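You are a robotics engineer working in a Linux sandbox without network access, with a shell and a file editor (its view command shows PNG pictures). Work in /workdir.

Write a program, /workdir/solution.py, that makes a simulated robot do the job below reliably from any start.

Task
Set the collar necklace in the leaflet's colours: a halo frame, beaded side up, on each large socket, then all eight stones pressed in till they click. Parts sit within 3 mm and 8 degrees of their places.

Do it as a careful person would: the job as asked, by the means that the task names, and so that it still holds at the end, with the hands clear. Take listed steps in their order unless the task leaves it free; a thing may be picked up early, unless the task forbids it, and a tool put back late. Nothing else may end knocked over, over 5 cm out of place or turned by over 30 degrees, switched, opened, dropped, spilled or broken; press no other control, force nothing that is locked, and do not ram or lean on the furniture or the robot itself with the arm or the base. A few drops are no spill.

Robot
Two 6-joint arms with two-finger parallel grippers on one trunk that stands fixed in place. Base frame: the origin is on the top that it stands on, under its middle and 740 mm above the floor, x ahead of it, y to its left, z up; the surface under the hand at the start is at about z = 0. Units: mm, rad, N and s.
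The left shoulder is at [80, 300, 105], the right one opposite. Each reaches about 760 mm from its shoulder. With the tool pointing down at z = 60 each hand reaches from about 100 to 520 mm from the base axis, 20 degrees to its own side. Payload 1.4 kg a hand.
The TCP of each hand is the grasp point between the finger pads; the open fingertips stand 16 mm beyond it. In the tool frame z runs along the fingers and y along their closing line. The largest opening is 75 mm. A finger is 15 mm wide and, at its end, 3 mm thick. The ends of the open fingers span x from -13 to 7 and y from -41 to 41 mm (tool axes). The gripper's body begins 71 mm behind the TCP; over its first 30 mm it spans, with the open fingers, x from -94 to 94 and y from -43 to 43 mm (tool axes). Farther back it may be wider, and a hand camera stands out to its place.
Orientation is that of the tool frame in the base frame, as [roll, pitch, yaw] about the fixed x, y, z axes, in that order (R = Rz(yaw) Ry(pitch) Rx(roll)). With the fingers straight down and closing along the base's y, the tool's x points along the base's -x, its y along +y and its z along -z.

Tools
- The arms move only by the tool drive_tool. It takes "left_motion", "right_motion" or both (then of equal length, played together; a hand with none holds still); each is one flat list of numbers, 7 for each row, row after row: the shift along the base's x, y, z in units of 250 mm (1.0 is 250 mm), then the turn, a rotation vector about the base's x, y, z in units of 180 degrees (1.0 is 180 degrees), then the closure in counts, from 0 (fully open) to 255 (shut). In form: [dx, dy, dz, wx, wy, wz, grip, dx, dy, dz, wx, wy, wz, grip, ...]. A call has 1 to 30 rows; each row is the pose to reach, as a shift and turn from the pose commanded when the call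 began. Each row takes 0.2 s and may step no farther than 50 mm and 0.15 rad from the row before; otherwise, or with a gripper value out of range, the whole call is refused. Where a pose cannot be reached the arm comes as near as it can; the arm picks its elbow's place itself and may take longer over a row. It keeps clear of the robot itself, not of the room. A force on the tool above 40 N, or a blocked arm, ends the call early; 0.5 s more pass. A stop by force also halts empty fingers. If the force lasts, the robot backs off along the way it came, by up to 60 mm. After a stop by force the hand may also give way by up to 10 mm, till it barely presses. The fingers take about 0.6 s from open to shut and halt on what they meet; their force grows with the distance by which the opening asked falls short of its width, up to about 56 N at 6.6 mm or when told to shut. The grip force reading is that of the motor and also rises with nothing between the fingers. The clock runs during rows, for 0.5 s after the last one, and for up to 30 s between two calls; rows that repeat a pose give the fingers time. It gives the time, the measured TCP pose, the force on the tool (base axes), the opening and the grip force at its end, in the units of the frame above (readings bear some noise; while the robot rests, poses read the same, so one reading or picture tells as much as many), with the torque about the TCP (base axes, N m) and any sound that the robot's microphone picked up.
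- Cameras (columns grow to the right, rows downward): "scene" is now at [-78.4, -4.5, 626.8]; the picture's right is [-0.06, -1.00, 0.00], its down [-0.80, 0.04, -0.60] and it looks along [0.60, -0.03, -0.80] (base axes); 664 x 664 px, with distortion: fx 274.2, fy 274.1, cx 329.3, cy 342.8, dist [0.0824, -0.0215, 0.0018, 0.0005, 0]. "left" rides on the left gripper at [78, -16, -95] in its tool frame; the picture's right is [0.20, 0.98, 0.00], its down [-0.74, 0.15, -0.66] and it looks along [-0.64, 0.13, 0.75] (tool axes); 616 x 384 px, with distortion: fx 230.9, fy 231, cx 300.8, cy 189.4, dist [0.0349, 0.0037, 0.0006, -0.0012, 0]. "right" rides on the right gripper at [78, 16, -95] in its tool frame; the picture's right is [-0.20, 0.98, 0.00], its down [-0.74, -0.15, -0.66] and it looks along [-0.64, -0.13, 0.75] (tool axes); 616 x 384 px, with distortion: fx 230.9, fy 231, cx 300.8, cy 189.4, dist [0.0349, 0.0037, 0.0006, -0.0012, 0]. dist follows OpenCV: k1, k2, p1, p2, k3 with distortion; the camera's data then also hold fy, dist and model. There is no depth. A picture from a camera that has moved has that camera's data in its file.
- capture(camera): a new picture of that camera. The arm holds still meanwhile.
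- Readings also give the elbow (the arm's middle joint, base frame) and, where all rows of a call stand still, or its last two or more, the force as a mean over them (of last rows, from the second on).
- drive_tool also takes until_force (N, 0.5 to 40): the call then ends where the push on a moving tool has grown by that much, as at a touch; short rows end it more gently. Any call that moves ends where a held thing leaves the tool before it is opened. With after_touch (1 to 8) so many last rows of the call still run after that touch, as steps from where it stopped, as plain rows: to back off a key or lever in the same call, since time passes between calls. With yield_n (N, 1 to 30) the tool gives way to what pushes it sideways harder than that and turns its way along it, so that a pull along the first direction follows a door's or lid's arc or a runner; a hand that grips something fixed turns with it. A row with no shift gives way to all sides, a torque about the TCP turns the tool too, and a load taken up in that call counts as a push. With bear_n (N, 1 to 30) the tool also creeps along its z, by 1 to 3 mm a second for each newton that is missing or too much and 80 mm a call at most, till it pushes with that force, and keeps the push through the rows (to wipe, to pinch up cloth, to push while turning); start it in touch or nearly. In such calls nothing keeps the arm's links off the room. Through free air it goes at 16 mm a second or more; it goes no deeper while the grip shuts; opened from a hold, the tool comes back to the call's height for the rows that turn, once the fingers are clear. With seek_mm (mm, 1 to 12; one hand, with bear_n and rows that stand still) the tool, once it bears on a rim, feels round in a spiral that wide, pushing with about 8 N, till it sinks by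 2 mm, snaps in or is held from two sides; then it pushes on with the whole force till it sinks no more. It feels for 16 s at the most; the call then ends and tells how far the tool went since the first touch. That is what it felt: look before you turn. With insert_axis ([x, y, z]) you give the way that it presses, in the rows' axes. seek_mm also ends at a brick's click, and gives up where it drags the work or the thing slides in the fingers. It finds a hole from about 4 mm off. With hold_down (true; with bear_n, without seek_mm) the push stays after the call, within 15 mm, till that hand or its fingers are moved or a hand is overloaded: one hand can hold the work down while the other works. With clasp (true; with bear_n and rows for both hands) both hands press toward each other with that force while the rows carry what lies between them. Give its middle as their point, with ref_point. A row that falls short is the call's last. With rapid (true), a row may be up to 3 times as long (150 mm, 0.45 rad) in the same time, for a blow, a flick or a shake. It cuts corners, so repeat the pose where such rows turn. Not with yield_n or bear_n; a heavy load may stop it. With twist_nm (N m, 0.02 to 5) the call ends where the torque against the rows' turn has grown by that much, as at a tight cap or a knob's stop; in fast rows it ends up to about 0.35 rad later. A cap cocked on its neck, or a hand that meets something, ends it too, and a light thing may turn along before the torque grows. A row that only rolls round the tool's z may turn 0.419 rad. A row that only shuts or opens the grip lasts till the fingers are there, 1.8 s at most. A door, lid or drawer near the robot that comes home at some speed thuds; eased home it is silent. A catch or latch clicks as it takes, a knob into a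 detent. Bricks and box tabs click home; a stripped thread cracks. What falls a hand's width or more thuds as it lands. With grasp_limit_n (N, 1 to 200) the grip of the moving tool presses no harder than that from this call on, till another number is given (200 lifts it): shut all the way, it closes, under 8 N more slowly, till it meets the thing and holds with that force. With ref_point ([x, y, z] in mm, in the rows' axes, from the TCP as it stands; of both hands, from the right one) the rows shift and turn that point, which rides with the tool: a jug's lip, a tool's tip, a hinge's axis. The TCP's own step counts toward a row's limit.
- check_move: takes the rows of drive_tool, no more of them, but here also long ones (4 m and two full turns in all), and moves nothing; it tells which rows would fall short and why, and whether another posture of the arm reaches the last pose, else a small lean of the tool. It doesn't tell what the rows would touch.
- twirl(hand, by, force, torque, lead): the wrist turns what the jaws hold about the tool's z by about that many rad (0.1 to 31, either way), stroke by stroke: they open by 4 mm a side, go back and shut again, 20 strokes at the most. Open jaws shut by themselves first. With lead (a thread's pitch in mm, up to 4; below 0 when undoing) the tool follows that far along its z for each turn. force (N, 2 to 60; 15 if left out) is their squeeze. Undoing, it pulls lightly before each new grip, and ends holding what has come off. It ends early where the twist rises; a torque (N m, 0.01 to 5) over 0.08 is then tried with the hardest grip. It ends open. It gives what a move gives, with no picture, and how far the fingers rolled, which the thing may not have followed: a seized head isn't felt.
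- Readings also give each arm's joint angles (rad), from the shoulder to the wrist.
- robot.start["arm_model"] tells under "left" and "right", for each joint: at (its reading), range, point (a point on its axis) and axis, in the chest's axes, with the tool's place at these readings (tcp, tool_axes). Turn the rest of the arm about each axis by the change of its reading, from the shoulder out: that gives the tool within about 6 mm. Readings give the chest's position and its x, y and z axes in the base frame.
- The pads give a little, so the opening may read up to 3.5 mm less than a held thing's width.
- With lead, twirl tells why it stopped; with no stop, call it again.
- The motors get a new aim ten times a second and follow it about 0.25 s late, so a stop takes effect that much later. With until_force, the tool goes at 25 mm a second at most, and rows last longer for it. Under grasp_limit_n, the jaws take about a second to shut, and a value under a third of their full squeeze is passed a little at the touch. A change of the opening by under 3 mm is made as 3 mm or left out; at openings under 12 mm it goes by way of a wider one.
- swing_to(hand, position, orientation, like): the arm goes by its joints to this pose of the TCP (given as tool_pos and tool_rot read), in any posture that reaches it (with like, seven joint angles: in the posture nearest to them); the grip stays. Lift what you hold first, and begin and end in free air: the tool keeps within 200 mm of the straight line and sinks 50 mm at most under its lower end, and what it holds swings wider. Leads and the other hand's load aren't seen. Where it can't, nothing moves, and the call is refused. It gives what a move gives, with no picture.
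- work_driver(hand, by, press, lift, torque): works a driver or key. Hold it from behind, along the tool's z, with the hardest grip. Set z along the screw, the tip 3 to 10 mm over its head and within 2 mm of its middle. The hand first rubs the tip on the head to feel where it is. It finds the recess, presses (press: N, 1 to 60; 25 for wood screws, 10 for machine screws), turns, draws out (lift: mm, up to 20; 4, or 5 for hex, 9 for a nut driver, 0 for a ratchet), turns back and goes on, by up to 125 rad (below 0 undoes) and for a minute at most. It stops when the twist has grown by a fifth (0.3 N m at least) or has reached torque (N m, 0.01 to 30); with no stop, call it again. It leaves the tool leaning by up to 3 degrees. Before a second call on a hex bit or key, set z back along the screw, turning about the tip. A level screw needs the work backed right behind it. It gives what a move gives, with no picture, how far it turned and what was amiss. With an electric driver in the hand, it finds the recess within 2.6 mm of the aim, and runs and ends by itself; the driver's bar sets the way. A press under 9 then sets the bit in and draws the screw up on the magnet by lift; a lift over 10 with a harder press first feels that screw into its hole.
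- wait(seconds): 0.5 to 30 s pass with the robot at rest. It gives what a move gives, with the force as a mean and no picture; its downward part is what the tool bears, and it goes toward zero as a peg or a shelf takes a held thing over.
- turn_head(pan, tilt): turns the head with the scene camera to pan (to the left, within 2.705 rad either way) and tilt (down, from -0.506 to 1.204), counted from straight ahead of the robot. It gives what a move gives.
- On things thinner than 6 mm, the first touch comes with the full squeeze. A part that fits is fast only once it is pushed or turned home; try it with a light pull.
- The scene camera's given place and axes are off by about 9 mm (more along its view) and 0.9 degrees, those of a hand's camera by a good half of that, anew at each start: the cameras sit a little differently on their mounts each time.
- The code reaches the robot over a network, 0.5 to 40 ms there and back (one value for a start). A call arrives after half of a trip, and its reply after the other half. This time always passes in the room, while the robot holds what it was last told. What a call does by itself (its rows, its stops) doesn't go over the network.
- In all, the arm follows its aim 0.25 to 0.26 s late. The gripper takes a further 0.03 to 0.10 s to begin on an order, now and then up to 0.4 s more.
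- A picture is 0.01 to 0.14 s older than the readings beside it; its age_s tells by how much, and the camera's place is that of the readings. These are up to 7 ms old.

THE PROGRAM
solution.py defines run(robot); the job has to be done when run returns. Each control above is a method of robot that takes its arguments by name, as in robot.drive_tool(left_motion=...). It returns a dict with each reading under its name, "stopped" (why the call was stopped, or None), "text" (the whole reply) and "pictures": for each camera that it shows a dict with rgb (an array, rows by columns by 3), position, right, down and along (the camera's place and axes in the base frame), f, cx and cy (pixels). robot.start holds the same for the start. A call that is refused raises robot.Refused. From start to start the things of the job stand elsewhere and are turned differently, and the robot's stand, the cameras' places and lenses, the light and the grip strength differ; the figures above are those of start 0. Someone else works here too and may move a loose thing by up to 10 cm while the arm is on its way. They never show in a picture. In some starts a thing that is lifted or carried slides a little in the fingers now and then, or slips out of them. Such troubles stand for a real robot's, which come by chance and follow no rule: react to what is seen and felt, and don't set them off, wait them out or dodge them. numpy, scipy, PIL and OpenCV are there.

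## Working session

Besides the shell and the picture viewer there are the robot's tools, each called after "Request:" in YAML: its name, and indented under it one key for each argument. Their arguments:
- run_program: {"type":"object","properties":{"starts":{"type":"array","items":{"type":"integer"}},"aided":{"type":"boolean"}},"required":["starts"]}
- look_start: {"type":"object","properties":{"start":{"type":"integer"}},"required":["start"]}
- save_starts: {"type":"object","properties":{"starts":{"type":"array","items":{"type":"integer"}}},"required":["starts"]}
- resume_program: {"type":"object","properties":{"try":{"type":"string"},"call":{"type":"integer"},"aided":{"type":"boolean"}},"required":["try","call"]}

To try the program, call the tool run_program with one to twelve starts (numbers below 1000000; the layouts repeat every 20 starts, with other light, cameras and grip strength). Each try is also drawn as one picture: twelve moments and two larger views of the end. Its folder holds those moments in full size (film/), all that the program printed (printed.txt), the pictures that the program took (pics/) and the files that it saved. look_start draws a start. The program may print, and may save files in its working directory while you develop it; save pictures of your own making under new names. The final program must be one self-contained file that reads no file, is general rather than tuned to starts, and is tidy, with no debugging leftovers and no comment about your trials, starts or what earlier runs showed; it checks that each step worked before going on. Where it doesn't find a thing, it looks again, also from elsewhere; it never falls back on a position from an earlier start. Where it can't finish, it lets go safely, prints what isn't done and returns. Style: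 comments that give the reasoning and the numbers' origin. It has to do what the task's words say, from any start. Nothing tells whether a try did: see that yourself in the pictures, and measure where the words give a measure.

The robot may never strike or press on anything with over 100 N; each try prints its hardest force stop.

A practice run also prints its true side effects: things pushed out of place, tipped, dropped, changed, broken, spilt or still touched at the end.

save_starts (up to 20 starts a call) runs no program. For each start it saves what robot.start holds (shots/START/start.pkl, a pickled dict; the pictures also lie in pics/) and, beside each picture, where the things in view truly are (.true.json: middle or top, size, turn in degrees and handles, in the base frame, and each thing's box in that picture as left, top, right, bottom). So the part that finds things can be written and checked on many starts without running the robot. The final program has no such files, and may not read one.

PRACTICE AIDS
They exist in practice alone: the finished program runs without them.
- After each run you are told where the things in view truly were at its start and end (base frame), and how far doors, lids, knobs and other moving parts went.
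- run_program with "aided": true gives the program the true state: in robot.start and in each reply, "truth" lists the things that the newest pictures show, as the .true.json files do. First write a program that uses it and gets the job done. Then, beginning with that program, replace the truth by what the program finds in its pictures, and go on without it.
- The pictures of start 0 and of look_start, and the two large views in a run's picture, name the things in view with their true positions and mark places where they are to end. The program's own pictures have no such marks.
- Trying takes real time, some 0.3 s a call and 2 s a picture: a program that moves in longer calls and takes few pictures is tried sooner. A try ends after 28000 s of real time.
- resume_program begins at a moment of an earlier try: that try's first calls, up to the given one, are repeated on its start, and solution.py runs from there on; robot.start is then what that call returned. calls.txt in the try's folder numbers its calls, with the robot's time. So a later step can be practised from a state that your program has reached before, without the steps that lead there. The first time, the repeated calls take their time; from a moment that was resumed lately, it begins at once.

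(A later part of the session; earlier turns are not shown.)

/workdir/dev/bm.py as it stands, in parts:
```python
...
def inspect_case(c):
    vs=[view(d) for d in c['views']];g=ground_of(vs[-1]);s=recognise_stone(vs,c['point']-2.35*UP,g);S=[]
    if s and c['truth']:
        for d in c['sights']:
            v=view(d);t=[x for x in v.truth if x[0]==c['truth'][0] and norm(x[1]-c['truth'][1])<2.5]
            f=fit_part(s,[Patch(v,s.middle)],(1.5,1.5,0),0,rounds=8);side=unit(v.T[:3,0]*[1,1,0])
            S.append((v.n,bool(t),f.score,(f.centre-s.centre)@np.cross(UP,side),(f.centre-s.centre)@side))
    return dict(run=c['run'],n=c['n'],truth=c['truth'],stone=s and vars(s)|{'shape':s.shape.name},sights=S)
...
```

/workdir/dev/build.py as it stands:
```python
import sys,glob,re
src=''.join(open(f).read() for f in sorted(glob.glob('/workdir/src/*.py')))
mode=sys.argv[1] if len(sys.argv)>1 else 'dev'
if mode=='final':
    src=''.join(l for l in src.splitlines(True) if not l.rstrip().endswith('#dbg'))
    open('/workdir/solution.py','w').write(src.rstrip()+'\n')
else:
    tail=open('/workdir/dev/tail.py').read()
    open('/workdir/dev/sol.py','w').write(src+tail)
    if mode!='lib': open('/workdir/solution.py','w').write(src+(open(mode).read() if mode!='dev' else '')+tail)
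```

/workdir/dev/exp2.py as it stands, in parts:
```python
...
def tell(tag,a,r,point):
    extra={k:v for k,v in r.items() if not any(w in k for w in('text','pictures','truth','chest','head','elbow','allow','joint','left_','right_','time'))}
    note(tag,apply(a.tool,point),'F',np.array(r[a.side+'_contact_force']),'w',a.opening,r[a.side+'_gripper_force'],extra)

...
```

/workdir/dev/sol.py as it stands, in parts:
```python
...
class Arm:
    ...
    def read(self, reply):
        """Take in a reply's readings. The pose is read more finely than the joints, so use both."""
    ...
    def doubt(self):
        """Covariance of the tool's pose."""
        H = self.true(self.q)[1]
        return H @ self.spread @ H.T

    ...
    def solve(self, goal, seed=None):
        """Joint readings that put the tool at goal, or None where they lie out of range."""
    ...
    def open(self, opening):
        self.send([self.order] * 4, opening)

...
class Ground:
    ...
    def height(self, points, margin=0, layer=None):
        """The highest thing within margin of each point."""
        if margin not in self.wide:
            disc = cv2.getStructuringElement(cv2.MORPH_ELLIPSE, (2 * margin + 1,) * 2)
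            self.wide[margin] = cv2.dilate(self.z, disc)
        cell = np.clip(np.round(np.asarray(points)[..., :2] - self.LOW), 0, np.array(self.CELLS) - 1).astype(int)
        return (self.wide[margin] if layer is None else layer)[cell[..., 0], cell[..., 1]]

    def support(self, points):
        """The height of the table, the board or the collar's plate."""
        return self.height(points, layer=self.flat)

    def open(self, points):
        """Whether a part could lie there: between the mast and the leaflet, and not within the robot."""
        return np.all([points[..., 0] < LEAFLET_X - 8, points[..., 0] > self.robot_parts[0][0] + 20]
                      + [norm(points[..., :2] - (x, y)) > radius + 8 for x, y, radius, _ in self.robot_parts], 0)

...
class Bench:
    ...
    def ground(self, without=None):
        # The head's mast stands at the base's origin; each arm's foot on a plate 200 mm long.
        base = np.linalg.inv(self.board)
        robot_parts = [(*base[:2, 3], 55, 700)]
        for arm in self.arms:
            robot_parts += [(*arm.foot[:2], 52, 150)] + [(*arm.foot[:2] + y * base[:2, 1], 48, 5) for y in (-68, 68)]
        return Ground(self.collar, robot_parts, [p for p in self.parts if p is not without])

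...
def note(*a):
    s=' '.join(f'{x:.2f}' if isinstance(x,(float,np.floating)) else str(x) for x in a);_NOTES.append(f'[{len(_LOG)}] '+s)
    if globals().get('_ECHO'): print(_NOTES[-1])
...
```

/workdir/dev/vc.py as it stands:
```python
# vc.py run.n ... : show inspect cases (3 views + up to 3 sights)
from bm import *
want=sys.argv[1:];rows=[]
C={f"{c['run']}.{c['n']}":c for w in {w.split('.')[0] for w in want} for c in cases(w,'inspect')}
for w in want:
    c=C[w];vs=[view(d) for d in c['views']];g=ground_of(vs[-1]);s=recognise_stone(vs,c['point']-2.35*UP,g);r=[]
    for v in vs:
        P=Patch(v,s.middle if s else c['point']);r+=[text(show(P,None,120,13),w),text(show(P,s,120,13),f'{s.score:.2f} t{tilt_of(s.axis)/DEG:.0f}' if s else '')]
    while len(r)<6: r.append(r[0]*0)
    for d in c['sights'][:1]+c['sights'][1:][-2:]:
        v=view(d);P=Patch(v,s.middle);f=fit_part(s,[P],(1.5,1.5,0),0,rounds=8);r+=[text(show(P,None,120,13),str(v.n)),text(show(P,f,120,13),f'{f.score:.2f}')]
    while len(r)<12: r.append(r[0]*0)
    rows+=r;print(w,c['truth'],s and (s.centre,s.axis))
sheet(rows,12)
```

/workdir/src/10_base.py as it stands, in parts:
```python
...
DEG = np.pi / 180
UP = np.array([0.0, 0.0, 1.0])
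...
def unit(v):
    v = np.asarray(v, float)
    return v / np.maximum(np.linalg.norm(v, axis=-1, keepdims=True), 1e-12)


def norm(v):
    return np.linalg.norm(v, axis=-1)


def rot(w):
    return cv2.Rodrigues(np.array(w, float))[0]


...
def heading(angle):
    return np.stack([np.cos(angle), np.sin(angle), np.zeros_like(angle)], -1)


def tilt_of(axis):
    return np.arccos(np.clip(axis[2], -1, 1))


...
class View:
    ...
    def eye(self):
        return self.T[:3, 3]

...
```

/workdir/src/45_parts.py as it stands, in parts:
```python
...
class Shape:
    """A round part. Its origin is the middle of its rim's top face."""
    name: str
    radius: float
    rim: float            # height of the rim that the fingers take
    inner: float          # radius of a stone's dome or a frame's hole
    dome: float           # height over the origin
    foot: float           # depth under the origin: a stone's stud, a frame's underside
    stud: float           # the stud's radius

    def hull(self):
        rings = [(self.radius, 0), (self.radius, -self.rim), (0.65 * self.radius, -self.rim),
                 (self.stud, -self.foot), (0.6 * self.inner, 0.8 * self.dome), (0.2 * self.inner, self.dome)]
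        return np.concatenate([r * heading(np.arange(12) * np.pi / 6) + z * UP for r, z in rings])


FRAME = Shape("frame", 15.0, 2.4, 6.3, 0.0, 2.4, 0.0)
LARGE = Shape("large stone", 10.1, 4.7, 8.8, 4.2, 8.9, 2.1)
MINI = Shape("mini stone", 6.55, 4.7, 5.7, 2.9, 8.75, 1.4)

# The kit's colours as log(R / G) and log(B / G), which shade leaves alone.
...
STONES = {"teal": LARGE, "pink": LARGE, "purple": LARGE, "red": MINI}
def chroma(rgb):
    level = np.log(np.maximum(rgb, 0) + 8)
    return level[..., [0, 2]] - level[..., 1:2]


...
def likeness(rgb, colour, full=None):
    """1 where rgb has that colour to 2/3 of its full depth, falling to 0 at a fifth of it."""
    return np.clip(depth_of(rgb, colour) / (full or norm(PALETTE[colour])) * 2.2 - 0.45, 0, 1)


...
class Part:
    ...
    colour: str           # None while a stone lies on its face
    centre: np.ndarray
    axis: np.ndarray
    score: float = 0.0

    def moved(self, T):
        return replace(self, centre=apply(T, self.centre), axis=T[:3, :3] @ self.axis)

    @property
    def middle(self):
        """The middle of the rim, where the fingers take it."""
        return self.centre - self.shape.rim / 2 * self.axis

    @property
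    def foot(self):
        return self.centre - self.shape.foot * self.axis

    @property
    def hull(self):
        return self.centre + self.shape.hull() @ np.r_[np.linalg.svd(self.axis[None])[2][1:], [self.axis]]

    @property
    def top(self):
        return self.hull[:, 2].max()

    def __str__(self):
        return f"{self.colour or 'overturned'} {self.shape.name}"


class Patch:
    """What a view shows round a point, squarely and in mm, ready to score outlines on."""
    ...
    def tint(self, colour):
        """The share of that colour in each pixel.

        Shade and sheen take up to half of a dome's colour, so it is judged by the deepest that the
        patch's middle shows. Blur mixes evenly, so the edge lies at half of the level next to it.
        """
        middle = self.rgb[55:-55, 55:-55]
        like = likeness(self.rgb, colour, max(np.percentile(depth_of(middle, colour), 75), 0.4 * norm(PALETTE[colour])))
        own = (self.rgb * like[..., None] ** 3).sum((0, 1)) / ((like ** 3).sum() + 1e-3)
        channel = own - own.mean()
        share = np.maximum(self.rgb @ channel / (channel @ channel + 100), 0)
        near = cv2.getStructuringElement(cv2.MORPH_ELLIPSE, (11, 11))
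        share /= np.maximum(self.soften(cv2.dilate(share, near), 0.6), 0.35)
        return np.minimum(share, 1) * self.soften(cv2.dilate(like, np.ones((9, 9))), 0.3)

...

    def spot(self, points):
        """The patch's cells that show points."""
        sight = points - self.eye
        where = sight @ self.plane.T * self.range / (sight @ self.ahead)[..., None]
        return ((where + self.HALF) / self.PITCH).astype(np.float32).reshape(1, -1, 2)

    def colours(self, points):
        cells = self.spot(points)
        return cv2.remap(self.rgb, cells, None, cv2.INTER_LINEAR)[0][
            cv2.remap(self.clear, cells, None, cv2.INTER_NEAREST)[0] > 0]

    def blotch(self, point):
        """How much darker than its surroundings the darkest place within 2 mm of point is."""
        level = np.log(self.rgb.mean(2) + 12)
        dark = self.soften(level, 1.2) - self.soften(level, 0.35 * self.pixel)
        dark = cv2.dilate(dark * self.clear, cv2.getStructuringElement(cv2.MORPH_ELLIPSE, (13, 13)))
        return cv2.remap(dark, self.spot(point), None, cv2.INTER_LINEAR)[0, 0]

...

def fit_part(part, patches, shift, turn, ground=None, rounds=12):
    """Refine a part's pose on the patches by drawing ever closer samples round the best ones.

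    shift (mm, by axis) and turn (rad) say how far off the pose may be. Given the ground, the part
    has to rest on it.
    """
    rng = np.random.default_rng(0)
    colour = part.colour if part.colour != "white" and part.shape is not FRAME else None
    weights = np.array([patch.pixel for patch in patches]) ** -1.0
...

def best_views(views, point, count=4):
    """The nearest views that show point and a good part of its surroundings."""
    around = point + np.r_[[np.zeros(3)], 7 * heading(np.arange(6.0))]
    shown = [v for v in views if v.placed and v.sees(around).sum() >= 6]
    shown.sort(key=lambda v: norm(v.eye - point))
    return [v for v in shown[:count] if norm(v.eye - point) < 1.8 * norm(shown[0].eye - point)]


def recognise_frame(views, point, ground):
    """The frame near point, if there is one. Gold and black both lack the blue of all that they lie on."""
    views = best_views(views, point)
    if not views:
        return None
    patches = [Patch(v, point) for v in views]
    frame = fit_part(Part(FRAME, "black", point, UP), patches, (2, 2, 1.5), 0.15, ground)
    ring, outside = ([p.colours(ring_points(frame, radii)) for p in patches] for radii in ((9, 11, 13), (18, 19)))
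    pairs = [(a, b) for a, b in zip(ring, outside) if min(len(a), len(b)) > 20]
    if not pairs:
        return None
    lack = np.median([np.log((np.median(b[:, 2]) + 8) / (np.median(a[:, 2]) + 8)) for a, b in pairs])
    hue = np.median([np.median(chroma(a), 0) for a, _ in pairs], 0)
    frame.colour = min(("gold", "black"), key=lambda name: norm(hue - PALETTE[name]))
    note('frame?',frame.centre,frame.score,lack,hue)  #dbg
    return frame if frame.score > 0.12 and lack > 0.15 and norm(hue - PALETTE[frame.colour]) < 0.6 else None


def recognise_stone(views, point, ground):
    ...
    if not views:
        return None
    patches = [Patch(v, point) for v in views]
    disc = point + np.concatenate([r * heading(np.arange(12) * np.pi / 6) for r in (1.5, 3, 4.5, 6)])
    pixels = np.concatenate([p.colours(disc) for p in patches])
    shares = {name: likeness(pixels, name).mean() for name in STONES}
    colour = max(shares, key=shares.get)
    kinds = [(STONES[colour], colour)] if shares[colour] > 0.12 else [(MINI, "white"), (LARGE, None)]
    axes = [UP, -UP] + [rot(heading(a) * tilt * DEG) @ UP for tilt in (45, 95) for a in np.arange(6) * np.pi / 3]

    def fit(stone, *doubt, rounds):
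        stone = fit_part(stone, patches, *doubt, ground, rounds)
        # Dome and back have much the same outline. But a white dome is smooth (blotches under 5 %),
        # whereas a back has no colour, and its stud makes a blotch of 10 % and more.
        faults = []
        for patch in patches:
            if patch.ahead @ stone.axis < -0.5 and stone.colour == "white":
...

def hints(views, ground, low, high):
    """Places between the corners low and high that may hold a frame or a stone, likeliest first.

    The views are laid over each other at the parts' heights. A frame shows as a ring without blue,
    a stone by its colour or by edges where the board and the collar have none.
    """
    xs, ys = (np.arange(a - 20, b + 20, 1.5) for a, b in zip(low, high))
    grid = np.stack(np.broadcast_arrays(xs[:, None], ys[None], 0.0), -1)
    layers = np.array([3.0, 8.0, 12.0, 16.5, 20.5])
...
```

View /tmp/a.png

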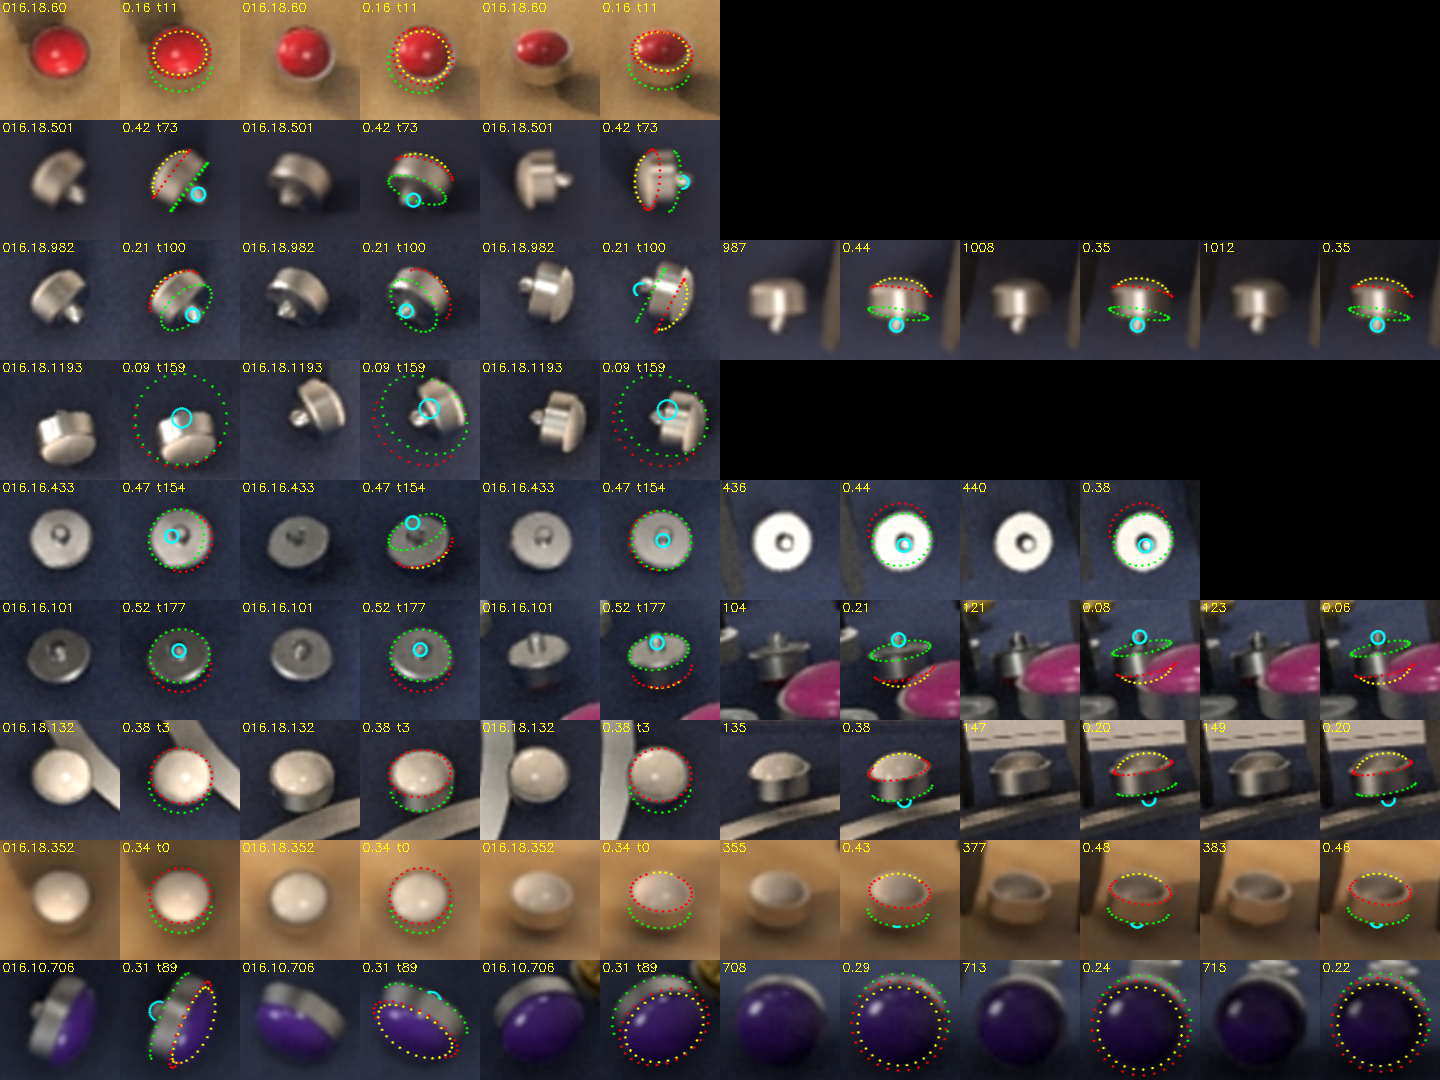

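```bash
cd /workdir && cp -r src /tmp/src_016 && python3 - <<'E'
p='src/45_parts.py';s=open(p).read()
def sub(a,b,new):
    global s
    i=s.index(a);j=s.index(b,i);s=s[:i]+new+s[j:]
def rep(a,b):
    global s
    assert a in s,a
    s=s.replace(a,b)
rep('''    stud: float           # the stud's radius
''','''    stud: float           # the stud's radius
    rests: tuple          # tilts (degrees) of its axis at which it lies still on level ground
''')
rep('''FRAME = Shape("frame", 15.0, 2.4, 6.3, 0.0, 2.4, 0.0)
LARGE = Shape("large stone", 10.1, 4.7, 8.8, 4.2, 8.9, 2.1)
MINI = Shape("mini stone", 6.55, 4.7, 5.7, 2.9, 8.75, 1.4)
''','''# A stone rests on its stud, on stud and rim, on its rim or on its dome.
FRAME = Shape("frame", 15.0, 2.4, 6.3, 0.0, 2.4, 0.0, (0,))
LARGE = Shape("large stone", 10.1, 4.7, 8.8, 4.2, 8.9, 2.1, (0, 24, 90, 171))
MINI = Shape("mini stone", 6.55, 4.7, 5.7, 2.9, 8.75, 1.4, (0, 35, 90, 171))
''')
sub('    @property\n    def hull(self):','    @property\n    def top','''    @property
    def across(self):
        return np.linalg.svd(self.axis[None])[2][1:]

    @property
    def hull(self):
        return self.centre + self.shape.hull() @ np.r_[self.across, [self.axis]]

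''')
rep('''    def __str__(self):
        return f"{self.colour or''','''    def rested(self, tilt, floor):
        """The part as it would rest on floor with that tilt."""
        axis = np.sin(tilt) * unit(self.axis * [1, 1, 0] + 1e-9) + np.cos(tilt) * UP
        part = replace(self, centre=self.middle + self.shape.rim / 2 * axis, axis=axis)
        part.centre[2] += floor - part.hull[:, 2].min()
        return part

    def __str__(self):
        return f"{self.colour or''')
rep('''        share = np.maximum(self.rgb @ channel / (channel @ channel + 100), 0)
''','''        share = self.rgb @ channel - np.abs(self.rgb @ np.cross(channel, unit([1, 1, 1])))
        share = np.maximum(share / (channel @ channel + 100), 0)
''')
rep('''    def spot(self, points):''','''    def shifts(self, doubt):
        """The two likeliest shifts that show in this picture, for a place with that doubt along each axis."""
        spread = self.plane * np.square(doubt)
        return np.linalg.solve(np.linalg.cholesky(spread @ self.plane.T), spread)

    def spot(self, points):''')
sub('def fit_part(','def best_views','''def fit_part(part, patches, shifts, turns=(), ground=None, rounds=12):
    """Refine a part's pose on the patches by drawing ever closer samples round the best ones.

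    shifts (mm) and turns (rotation vectors) are the ways in which the pose may be off, each as long
    as its doubt. Given the ground, the part has to rest on it.
    """
    rng = np.random.default_rng(0)
    colour = part.colour if part.colour in STONES else None
    weights = np.array([patch.pixel for patch in patches]) ** -1.0
    weights /= weights.sum()
    ways = np.array([(*shift, 0, 0, 0) for shift in shifts] + [(0, 0, 0, *turn) for turn in turns])
    mean, root = np.zeros(len(ways)), np.eye(len(ways))
    hull = part.hull - part.centre

    def judge(samples, blur):
        twists = samples @ ways
        turned = Rotation.from_rotvec(twists[:, 3:]).as_matrix()
        axes = turned @ part.axis
        # Turn about the part's middle, whose place the pictures tell best.
        centres = part.centre + twists[:, :3] + (axes - part.axis) * part.shape.rim / 3
        score = sum(w * patch.score(part.shape, colour, centres, axes, blur) for w, patch in zip(weights, patches))
        if ground:
            points = centres[:, None] + hull @ turned.transpose(0, 2, 1)
            sunk = (ground.support(points) - points[..., 2]).max(1)
            afloat = (points[..., 2] - ground.height(points, 1)).min(1)
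            score -= 0.06 * np.clip(np.maximum(sunk, afloat) - 0.5, 0, 3)
        return score, centres, axes

    for _ in range(rounds):
        draws = rng.normal(size=(12 * len(ways), len(ways))) @ root.T
        samples = mean + np.r_[draws, -draws]
        blur = 0.9 if norm((root.T @ ways[:, :3]).ravel()) > 2.2 else 0.0
        score = judge(samples, blur)[0] - 0.003 * (samples ** 2).sum(1)
        best = samples[np.argsort(-score)[:3 * len(ways) + 1]]
        # The spread is taken about the old mean, so that it stays wide while the mean still moves.
        root = np.linalg.cholesky(0.7 * (best - mean).T @ (best - mean) / len(best) + 0.1 * root @ root.T)
        mean = best[:2 * len(ways)].mean(0)
    score, centres, axes = judge(mean[None], 0.0)
    return Part(part.shape, part.colour, centres[0], axes[0], score[0])


def ring_points(part, radii, z=0.0):
    circle = heading(np.arange(24) * np.pi / 12)[:, :2] @ part.across
    return np.concatenate([part.centre + z * part.axis + r * circle for r in radii])


''')
rep('''    frame = fit_part(Part(FRAME, "black", point, UP), patches, (2, 2, 1.5), 0.15, ground)
''','''    frame = fit_part(Part(FRAME, "black", point, UP), patches, np.diag([2, 2, 1.5]), 0.15 * LEVEL, ground)
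''')
sub('    axes = [UP, -UP] +','def hints','''
    def checked(stone):
        """Lower the score for what outlines don't tell.

        Dome and back look much alike. But a white dome is smooth (blotches under 5 %), whereas a
        back has no colour, and its stud makes a blotch of 10 % and more.
        """
        faults = []
        for patch in patches:
            if patch.ahead @ stone.axis < -0.5 and stone.colour == "white":
                faults.append(3 * (patch.blotch(stone.centre + 1.5 * stone.axis) - 0.05))
            elif patch.ahead @ stone.axis > 0.6:
                back = patch.colours(ring_points(stone, (3.5, 4.5), -stone.shape.rim))
                faults.append(max(8 * (0.09 - patch.blotch(stone.foot + 2.5 * stone.axis)),
                                  likeness(back, colour).sum() / max(len(back), 1)))
        stone.score -= max(np.mean(faults or [0]), 0) + 0.3 * (stone.colour is None and stone.axis[2] > 0)
        return stone

    def best(stones, count=1):
        return sorted(stones, key=lambda stone: -stone.score)[:count]

    fits = []
    for shape, name in kinds:
        for tilt, count in ((0, 1), (45, 6), (95, 8), (180, 1))[0 if name else 2:]:
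            axes = [rot(heading(a) * tilt * DEG) @ UP for a in np.arange(count) * 2 * np.pi / count]
            guesses = [Part(shape, name, point + 2 * axis, axis) for axis in axes]
            guesses = [fit_part(g, patches, 2.2 * np.eye(3), 0.3 * g.across, ground, 4) for g in guesses]
            fits += [checked(fit_part(g, patches, np.eye(3), 0.2 * g.across, ground, 9))
                     for g in best(guesses, 2 if name else 1)]
    # On level ground the way in which a stone can rest tells its height and tilt better than the pictures.
    rests = []
    for free in best(fits, 3):
        for floor in set(ground.support(free.middle + 1.5 * heading(np.arange(6.0)))):
            for tilt in free.shape.rests:
                if abs(tilt * DEG - tilt_of(free.axis)) < 25 * DEG:
                    stone = checked(fit_part(free.rested(tilt * DEG, floor), patches, LEVEL,
                                             [(0.3 if tilt < 120 else 1.5) * UP], ground, 8))
                    hull = stone.hull
                    if tilt == 0 or (ground.height(hull, 1) < np.maximum(hull[:, 2] - 1, floor + 0.1)).all():
                        rests.append(replace(stone, score=stone.score * (1.1 if 0 < tilt < 60 else 1.25)))
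    stone = best(fits + rests)[0]
    if stone.colour not in STONES:
        # A white dome and a stone's silver back are grey and light, unlike the mat, the table and the robot.
        body = np.concatenate([p.colours(ring_points(stone, (1, 2.5, 4), -1.0)) for p in patches])
        pale = ((norm(chroma(body)) < 0.3) & (body.mean(1) > 50)).sum() / max(len(body), 1)
        note('pale',pale,np.median(body,0))  #dbg
        stone.score -= max(0.7 - pale, 0)
    if stone.colour == "white" and stone.axis[2] < -0.3:
        stone.colour = None
    return stone


''')
open(p,'w').write(s)
p='src/10_base.py';s=open(p).read()
rep('''CUBE =''','''LEVEL = np.eye(3)[:2]
CUBE =''');open(p,'w').write(s)
for p in('dev/bm.py','dev/vc.py'):
    s=open(p).read()
    s=s.replace("f=fit_part(s,[Patch(v,s.middle)],(1.5,1.5,0),0,rounds=8)","P=Patch(v,s.middle);f=fit_part(s,[P],P.shifts((1.5,1.5,.5)),rounds=8)").replace("fit_part(s,[P],(1.5,1.5,0),0,rounds=8)","fit_part(s,[P],P.shifts((1.5,1.5,.5)),rounds=8)")
    open(p,'w').write(s)
E
python3 dev/build.py lib; time python3 dev/bm.py
```

```text
BAD 016.10 60 white mini snap 54 -> mini stone white 72 0.24
SIGHT 016.16 101 123 red over True 0.06 0.4 -1.3
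FALSE 016.18 215 mini stone white 0.16 [-22.66   1.06  14.1 ]
BAD 016.18 982 white mini snap 90 -> mini stone white 100 0.21
BAD 016.18 1193 white mini snap 90 -> mini stone None 171 -0.0
pink         n  11 tilt rms 2.3 score min 0.57 med 0.78 | sight n  35 min 0.43 med 0.58 along 0.02±0.22 side 0.16±0.17
purple       n   6 tilt rms 1.5 score min 0.57 med 0.58 | sight n  13 min 0.32 med 0.51 along 0.13±0.09 side 0.04±0.20
purple over  n   5 tilt rms 1.3 score min 0.54 med 0.64 | sight n   8 min 0.22 med 0.26 along -0.21±0.94 side -0.21±0.31
purple side  n   2 tilt rms 0.0 score min 0.29 med 0.36 | sight n   3 min 0.35 med 0.37 along 0.07±0.21 side -0.30±0.08
red          n   4 tilt rms 5.2 score min 0.32 med 0.77 | sight n  10 min 0.59 med 0.70 along -0.21±0.11 side 0.33±0.26
red over     n  12 tilt rms 2.3 score min 0.53 med 0.56 | sight n  15 min 0.06 med 0.59 along 0.13±0.59 side -0.47±0.49
teal         n  22 tilt rms 1.7 score min 0.41 med 0.69 | sight n  59 min 0.26 med 0.51 along -0.05±0.23 side 0.13±0.22
white        n  37 tilt rms 4.1 score min 0.24 med 0.53 | sight n  54 min 0.17 med 0.47 along -0.12±0.59 side -0.23±0.52
white over   n   6 tilt rms 0.0 score min 0.51 med 0.54 | sight n  11 min 0.22 med 0.74 along -0.07±0.26 side 0.44±0.50
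white side   n   7 tilt rms 6.7 score min -0.00 med 0.42 | sight n   4 min 0.34 med 0.35 along 0.60±0.06 side 0.00±0.12
real	0m50.004s
user	1m37.048s
sys	0m0.817s
```

```bash
cd /workdir; wc -l src/*.py dev/*.py; cat src/10_base.py src/20_model.py
```

```text
   178 src/10_base.py
   151 src/20_model.py
   287 src/30_arm.py
   138 src/40_locate.py
   402 src/45_parts.py
    47 src/47_leaflet.py
    77 src/50_ground.py
   185 src/60_bench.py
   127 src/70_stock.py
   285 src/80_hands.py
   112 src/90_job.py
    43 dev/bm.py
    23 dev/brief.py
    10 dev/build.py
     9 dev/calls.py
    14 dev/data.py
    29 dev/err1.py
    33 dev/err2.py
    52 dev/exp1.py
    72 dev/exp2.py
    35 dev/exp3.py
    31 dev/exp4.py
    16 dev/exp5.py
    30 dev/exp6.py
    43 dev/exp_head.py
    21 dev/fing.py
    27 dev/fing2.py
    18 dev/fing3.py
    15 dev/fing4.py
    53 dev/fing5.py
     4 dev/fol.py
    32 dev/kin0.py
    14 dev/kp.py
    35 dev/lib0.py
    30 dev/mkdata.py
    42 dev/mock.py
    36 dev/model1.py
    76 dev/model2.py
    14 dev/mont.py
    11 dev/moved.py
    23 dev/old.py
    14 dev/pic.py
  2016 dev/sol.py
    64 dev/sv.py
    27 dev/tail.py
    10 dev/tr.py
    14 dev/vc.py
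    65 dev/world.py
  5090 total
from collections import Counter
from copy import copy
from dataclasses import dataclass, replace

import cv2
import numpy as np
from scipy.ndimage import gaussian_filter1d
from scipy.optimize import linear_sum_assignment
from scipy.spatial.transform import Rotation

DEG = np.pi / 180
UP = np.array([0.0, 0.0, 1.0])
LEVEL = np.eye(3)[:2]
CUBE = np.array([(x, y, z) for x in (-1, 1) for y in (-1, 1) for z in (-1, 1)], float)


class Trouble(Exception):
    """A step didn't work; the message says what was seen or felt."""


# ---------------------------------------------------------------- geometry

def unit(v):
    v = np.asarray(v, float)
    return v / np.maximum(np.linalg.norm(v, axis=-1, keepdims=True), 1e-12)


def norm(v):
    return np.linalg.norm(v, axis=-1)


def rot(w):
    return cv2.Rodrigues(np.array(w, float))[0]


def pose(R=np.eye(3), p=(0, 0, 0)):
    T = np.eye(4)
    T[:3, :3], T[:3, 3] = R, p
    return T


def flat_pose(x, y, yaw):
    return pose(rot(yaw * UP), (x, y, 0))


def apply(T, points):
    return np.asarray(points, float) @ T[:3, :3].T + T[:3, 3]


def nudge(T, twist):
    """T shifted by twist[:3] and turned about its own origin by twist[3:]."""
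    return pose(rot(twist[3:6]) @ T[:3, :3], T[:3, 3] + twist[:3])


def gap(goal, T):
    """The twist that nudges T to goal."""
    turn = Rotation.from_matrix(goal[:3, :3] @ T[:3, :3].T).as_rotvec()
    return np.r_[goal[:3, 3] - T[:3, 3], turn]


def down(yaw, lean=0.0):
    """Tool axes with the fingers down and the camera looking towards yaw.

    A positive lean tips the hand's body that way too, about the closing line.
    """
    return rot(yaw * UP) @ rot([0, lean, 0]) @ np.diag([-1.0, 1.0, -1.0])


def heading(angle):
    return np.stack([np.cos(angle), np.sin(angle), np.zeros_like(angle)], -1)


def tilt_of(axis):
    return np.arccos(np.clip(axis[2], -1, 1))


# ------------------------------------------------------------------ cameras

class View:
    """A picture with its lens and its camera's pose T."""

    def __init__(self, picture):
        self.rgb = np.asarray(picture["rgb"], np.float32)
        self.focal = np.array([picture["f"], picture.get("fy", picture["f"])])
        self.centre = np.array([picture["cx"], picture["cy"]])
        self.dist = np.array(picture.get("dist", np.zeros(5)), float)
        u, _, vt = np.linalg.svd(np.c_[picture["right"], picture["down"], picture["along"]])
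        self.T = pose(u @ vt, picture["position"])
        self.clear = np.ones(self.rgb.shape[:2], np.uint8)   # 0 where the hand hides the scene
        self.hidden = []                                     # balls round parts that hide edges
        self.placed = False                                  # whether landmarks have borne T out

    @property
    def eye(self):
        return self.T[:3, 3]

    def project(self, points):
        """Pixels of points; those behind the camera or far outside its field land at -1000."""
        c = (np.asarray(points, float) - self.eye) @ self.T[:3, :3]
        x, y = np.moveaxis(c[..., :2] / np.maximum(c[..., 2:], 1e-3), -1, 0)
        r = np.minimum(x * x + y * y, 4.0)
        k1, k2, p1, p2, k3 = self.dist
        g = 1 + r * (k1 + r * (k2 + r * k3))
        uv = np.stack([x * g + 2 * p1 * x * y + p2 * (r + 2 * x * x),
                       y * g + p1 * (r + 2 * y * y) + 2 * p2 * x * y], -1)
        return np.where((c[..., 2:] > 1) & (r[..., None] < 4), uv * self.focal + self.centre, -1e3)

    def rays(self, uv):
        K = np.array([[self.focal[0], 0, self.centre[0]], [0, self.focal[1], self.centre[1]], [0, 0, 1]])
        n = cv2.undistortPoints(np.array(uv, float).reshape(-1, 1, 2), K, self.dist).reshape(-1, 2)
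        return unit(np.c_[n, np.ones(len(n))] @ self.T[:3, :3].T)

    def sample(self, uv, image=None, how=cv2.INTER_LINEAR):
        uv = np.atleast_2d(uv).astype(np.float32)
        grid = uv if uv.ndim == 3 else uv[:, None]
        out = cv2.remap(self.rgb if image is None else image, grid[..., 0], grid[..., 1], how)
        return out if uv.ndim == 3 else out[:, 0]

    def sees(self, points):
        return self.sample(self.project(points), self.clear, cv2.INTER_NEAREST) > 0

    def blank(self, corners):
        """Mark the hull of the corners as not clear."""
        # Straight lines bend in the lens, so the corners are joined by points in between.
        share = np.linspace(0, 1, 9)[:, None, None, None]
        uv = self.project(corners[None] * share + corners[:, None] * (1 - share)).reshape(-1, 2)
        uv = np.round(uv[uv[:, 0] > -999]).astype(np.int32)
        if len(uv):
            cv2.fillConvexPoly(self.clear, cv2.convexHull(uv), 0)

    def plan(self, xs, ys, z):
        """The plane at height z as seen from above, and where it is in view."""
        uv = self.project(np.stack(np.broadcast_arrays(xs[:, None], ys[None], z), -1))
        return self.sample(uv), self.sample(uv, self.clear, cv2.INTER_NEAREST) > 0

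    def edges(self, points, tangents, channel, reach):
        """Look for an edge across each model point, up to reach pixels off.

        The edge is one where the colour channel (weights of R, G, B) falls from the tangent's
        left to its right. Gives the offsets (pixels), how a shift of the point would change
        them (pixels per mm), and the edge's step (0 where there is none).
        """
        uv = self.project(points)
        along = unit(self.project(points + 0.05 * tangents) - uv)
        out = np.c_[-along[:, 1], along[:, 0]]
        steps = np.arange(-reach - 2, reach + 2.01, 0.25)
        lines = uv[:, None] + steps[:, None] * out[:, None]
        colours = self.sample(lines, how=cv2.INTER_CUBIC)
        level = (colours * np.asarray(channel, np.float32).reshape(-1, 1, 3)).sum(2)
        fall = -4 * gaussian_filter1d(level, 2, axis=1, order=1)
        i, j = np.arange(len(uv)), fall[:, 8:-8].argmax(1) + 8
        a, b, c = fall[i, j - 1], fall[i, j], fall[i, j + 1]
        offset = steps[j] + 0.125 * (a - c) / np.minimum(a - 2 * b + c, -1e-6)
        found = (j > 8) & (j < len(steps) - 9) & (b > 2.5 + 0.04 * colours[i, j].max(1))
        for side in (-8, 8):
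            found &= self.sample(lines[i, j + side], self.clear, cv2.INTER_NEAREST) > 0
        slope = np.stack([((self.project(points + 0.05 * e) - uv) * out).sum(1) for e in np.eye(3)], 1)
        return offset * found, np.where(found[:, None], slope / 0.05, 0), b * found


def twist_rows(points, slope, origin):
    """How the edge offsets change with a twist of the model about origin."""
    return np.c_[slope, np.cross(points - origin, slope)]


def robust_step(rows, offsets, information, pull, reach):
    """One step of a fit to edges, under a Gaussian prior whose mean lies at pull.

    Edges are taken as good to half a pixel; false ones are weighed down ever more strictly.
    Gives the step, its information matrix and the offsets that remain.
    """
    step = np.zeros(len(pull))
    for scale in reach * np.array([1.0, 0.6, 0.4, 0.3, 0.25, 0.25]):
        weight = 1 / (1 + ((offsets - rows @ step) / scale) ** 2) ** 2 / max(0.5, scale / 2) ** 2
        total = information + rows.T @ (rows * weight[:, None])
        step = np.linalg.solve(total, information @ pull + rows.T @ (weight * offsets))
    return step, total, offsets - rows @ step


# ------------------------------------------------------- the kit's measures
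# All in mm, measured by fitting these outlines to hand camera pictures. The job is worked in
# the board's frame: the origin on the table under its middle, x away from the robot.

BOARD_HALF = np.array([145.0, 250.0])
BOARD_Z, RIM_Z = 8.0, 12.0
POSTS = np.array([(20, 135), (20, 191), (-36, 191), (20, -135), (20, -191)], float)
POST_R, POST_Z = 5.73, 18.0                    # the white posts that the frames come on
HOLDERS = [(x, y, 6.38, 3.07) for x, y in [(-36, 135), (-92, 135), (-36, -135), (-36, -191), (-92, -135)]]
HOLDERS += [(x, y, 5.05, 2.24) for x, y in [(-92, 191), (-92, -191), (76, -135)]]   # x, y, radius, bore
HOLDER_Z = 14.5
RIM_WIDTH = 6.0
LEAFLET_X, LEAFLET_LEAN = 168.0, 31.5 * DEG     # its lower edge behind the board, and how it leans back

# The collar's frame has its origin in the middle of the neck ring; its sockets lie on two arcs
# towards -x, listed from +y to -y (from left to right for the robot).
COLLAR_ON_BOARD = (30.0, 0.0)
PLATE_Z, SOCKET_Z = 10.3, 14.0
CLICK_DEPTH = 4.1                              # of a stud's tip under its socket's top, once home
NECK_R, BAND_R = 59.16, 66.74
LARGE_AT, LARGE_ARC, LARGE_LOBE = np.array([-54, -27, 0, 27, 54]) * DEG, 83.0, 16.66
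MINI_AT, MINI_ARC, MINI_LOBE, STEM = np.array([-19, 0, 19]) * DEG, 118.0, 10.69, 7.28
SOCKETS = np.r_[-LARGE_ARC * heading(LARGE_AT), -MINI_ARC * heading(MINI_AT)] + SOCKET_Z * UP

RED, BLUE, WARM = np.array([1.0, 0, 0]), np.array([0, 0, 1.0]), np.array([0.7, 0.3, 0])

# A finger's outline as its camera sees it: tool x, distance outward from the pad, tool z. It runs
# down the far edge, over the tip and up the outside; the ends lead on into the gripper's body.
FINGER = np.array([[-50.86, 2.31, -35.0], [-6.38, -0.45, 14.39], [4.95, 0.47, 16.96],
                   [6.19, 2.72, 16.37], [6.31, 7.58, -11.45], [6.35, 22.81, -48.0]])
TIP = np.array([-0.5, 0.0, 16.9])              # the middle between the fingers' ends


def placed(R, where, point=TIP):
    """The pose with axes R that has its point at where."""
    return pose(R, np.asarray(where, float) - R @ point)


def arc(centre, radius, first, last, z, count, inward=False):
    """Points and tangents of a level arc; its inside is the bright side unless inward."""
    a = np.linspace(first, last, count)
    points = np.r_[centre[:2], z] - radius * heading(a)
    return points, heading(a + (np.pi / 2 if inward else -np.pi / 2))


def joined(pieces):
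    return [np.concatenate(column) for column in zip(*pieces)]


def collar_outline():
    middle = np.zeros(2)
    pieces = [arc(middle, NECK_R, -148 * DEG, 148 * DEG, PLATE_Z, 100, inward=True)]
    for s in (1, -1):
        pieces.append(arc(middle, BAND_R, s * 74 * DEG, s * 148 * DEG, PLATE_Z, 28))
        for k, first, last, count in ((2, -5, 165, 22), (1, 20, 85, 8), (0, 37, 58, 3)):
            pieces.append(arc(SOCKETS[2 + s * k], LARGE_LOBE, s * first * DEG, s * last * DEG, PLATE_Z, count))
    for socket, a in zip(SOCKETS[5:], MINI_AT):
        pieces.append(arc(socket, MINI_LOBE, a - 120 * DEG, a + 120 * DEG, PLATE_Z, 20))
        for s in (1, -1):
            stem = -np.outer([101, 104, 107], heading(a)) + s * STEM * heading(a + np.pi / 2) + PLATE_Z * UP
            pieces.append((stem, np.tile(-s * heading(a), (3, 1))))
    return joined(pieces)


def board_marks():
    """The fixed white rings and posts, with the colour channel that shows each best."""
    pieces = []
    for x, y, radius, bore in HOLDERS:
        pieces.append((*arc((x, y), radius, 0, 330 * DEG, HOLDER_Z, 12), np.tile(RED, (12, 1))))
        pieces.append((*arc((x, y), bore, 0, 315 * DEG, HOLDER_Z, 8, inward=True), np.tile(RED, (8, 1))))
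    for post in POSTS:
        pieces.append((*arc(post, POST_R, 0, 330 * DEG, POST_Z, 12), np.tile(BLUE, (12, 1))))
    return joined(pieces)


def board_sides(eye):
    """The rim's top edges that stand against the table as seen from eye."""
    pieces = [(np.zeros((0, 3)),) * 3]
    for k in range(4):
        out, along = heading(k * np.pi / 2), heading((k - 1) * np.pi / 2)
        middle = out * BOARD_HALF[k % 2] + RIM_Z * UP
        if (middle - eye) @ out > 0:
            points = middle + np.outer(np.linspace(-0.96, 0.96, 30) * BOARD_HALF[1 - k % 2], along)
            pieces.append((points, np.tile(along, (30, 1)), np.tile(WARM, (30, 1))))
    return joined(pieces)


COLLAR_EDGE, BOARD_MARKS = collar_outline(), board_marks()


def on_collar(xy, margin=0.0):
    """Whether points of the collar's frame lie over its plate, widened by margin."""
    x, y = np.moveaxis(np.asarray(xy)[..., :2], -1, 0)
    r, a = np.hypot(x, y), np.abs(np.arctan2(y, -x))
    inside = (r > NECK_R - margin) & (r < np.where(a < 62 * DEG, 92, BAND_R) + margin) & (a < 152 * DEG)
    for k, socket in enumerate(SOCKETS):
        inside |= np.hypot(x - socket[0], y - socket[1]) < (LARGE_LOBE if k < 5 else MINI_LOBE) + margin
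    for b in MINI_AT:
        inside |= (np.abs(y * np.cos(b) - x * np.sin(b)) < STEM + margin) & (x < 0) & (r > 90) & (r < MINI_ARC)
    return inside


def finger_points(outline, side, opening):
    return (outline + [0, opening / 2, 0]) * [1, side, 1]


def finger_edges(opening, eye):
    """Points and tangents of both fingers' outlines in the tool's frame."""
    pieces = []
    for side in (1, -1):
        corners = finger_points(FINGER, side, opening)
        for k, count in enumerate((30, 3, 2, 14, 24)):
            # The pad's far edge is an outline only while the camera sees that pad.
            if k < 2 and opening / 2 - side * eye[1] < 2:
                continue
            a, b = corners[k:k + 2]
            margin = 0.08 if count > 3 else 0.3
            pieces.append((a + np.outer(np.linspace(margin, 1 - margin, count), b - a),
                           np.tile(side * unit(b - a), (count, 1))))
    return joined(pieces)


def hide_hand(view, opening):
    """Blank the gripper in a view that is posed in the tool's frame."""
    view.blank(np.array([[x, y, z] for x in (14, 20) for y in (-52, 52) for z in (-68, -100)]))
    pad = np.array([[-27, 0, -10], [6, 0, -11]])
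    root = np.array([[-75, 0, -62], [10, 0, -62], [11, 26, -56], [6, 26, -80], [-60, 26, -62]])
    for side in (1, -1):
        view.blank(finger_points(np.r_[FINGER[1:5], pad], side, opening))
        view.blank(finger_points(np.r_[FINGER[[0, 4, 5]], pad, root], side, opening))
    view.clear = cv2.erode(view.clear, np.ones((3, 3), np.uint8))


def fit_mount(views, openings, nominal):
    """The camera's true pose in the tool's frame, from the fingers that it sees."""
    information = np.diag(1 / np.array([6, 6, 6, 0.4 * DEG, 0.4 * DEG, 0.4 * DEG]) ** 2)
    mount = nominal
    for reach in (22, 14, 8, 4, 2, 1.5):
        rows, offsets = [], []
        for view, opening in zip(views, openings):
            view.T = mount
            points, tangents = finger_edges(opening, view.eye)
            offset, slope, step = view.edges(points, tangents, (0.3, 0.2, 0.5), reach)
            rows.append(-twist_rows(points, slope, view.eye)[step > 0])
            offsets.append(offset[step > 0])
        twist, _, rest = robust_step(np.concatenate(rows), np.concatenate(offsets), information,
                                     gap(nominal, mount), reach)
        mount = nudge(mount, twist)
    return mount, (np.abs(rest) < 0.5).sum() / len(views)
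```

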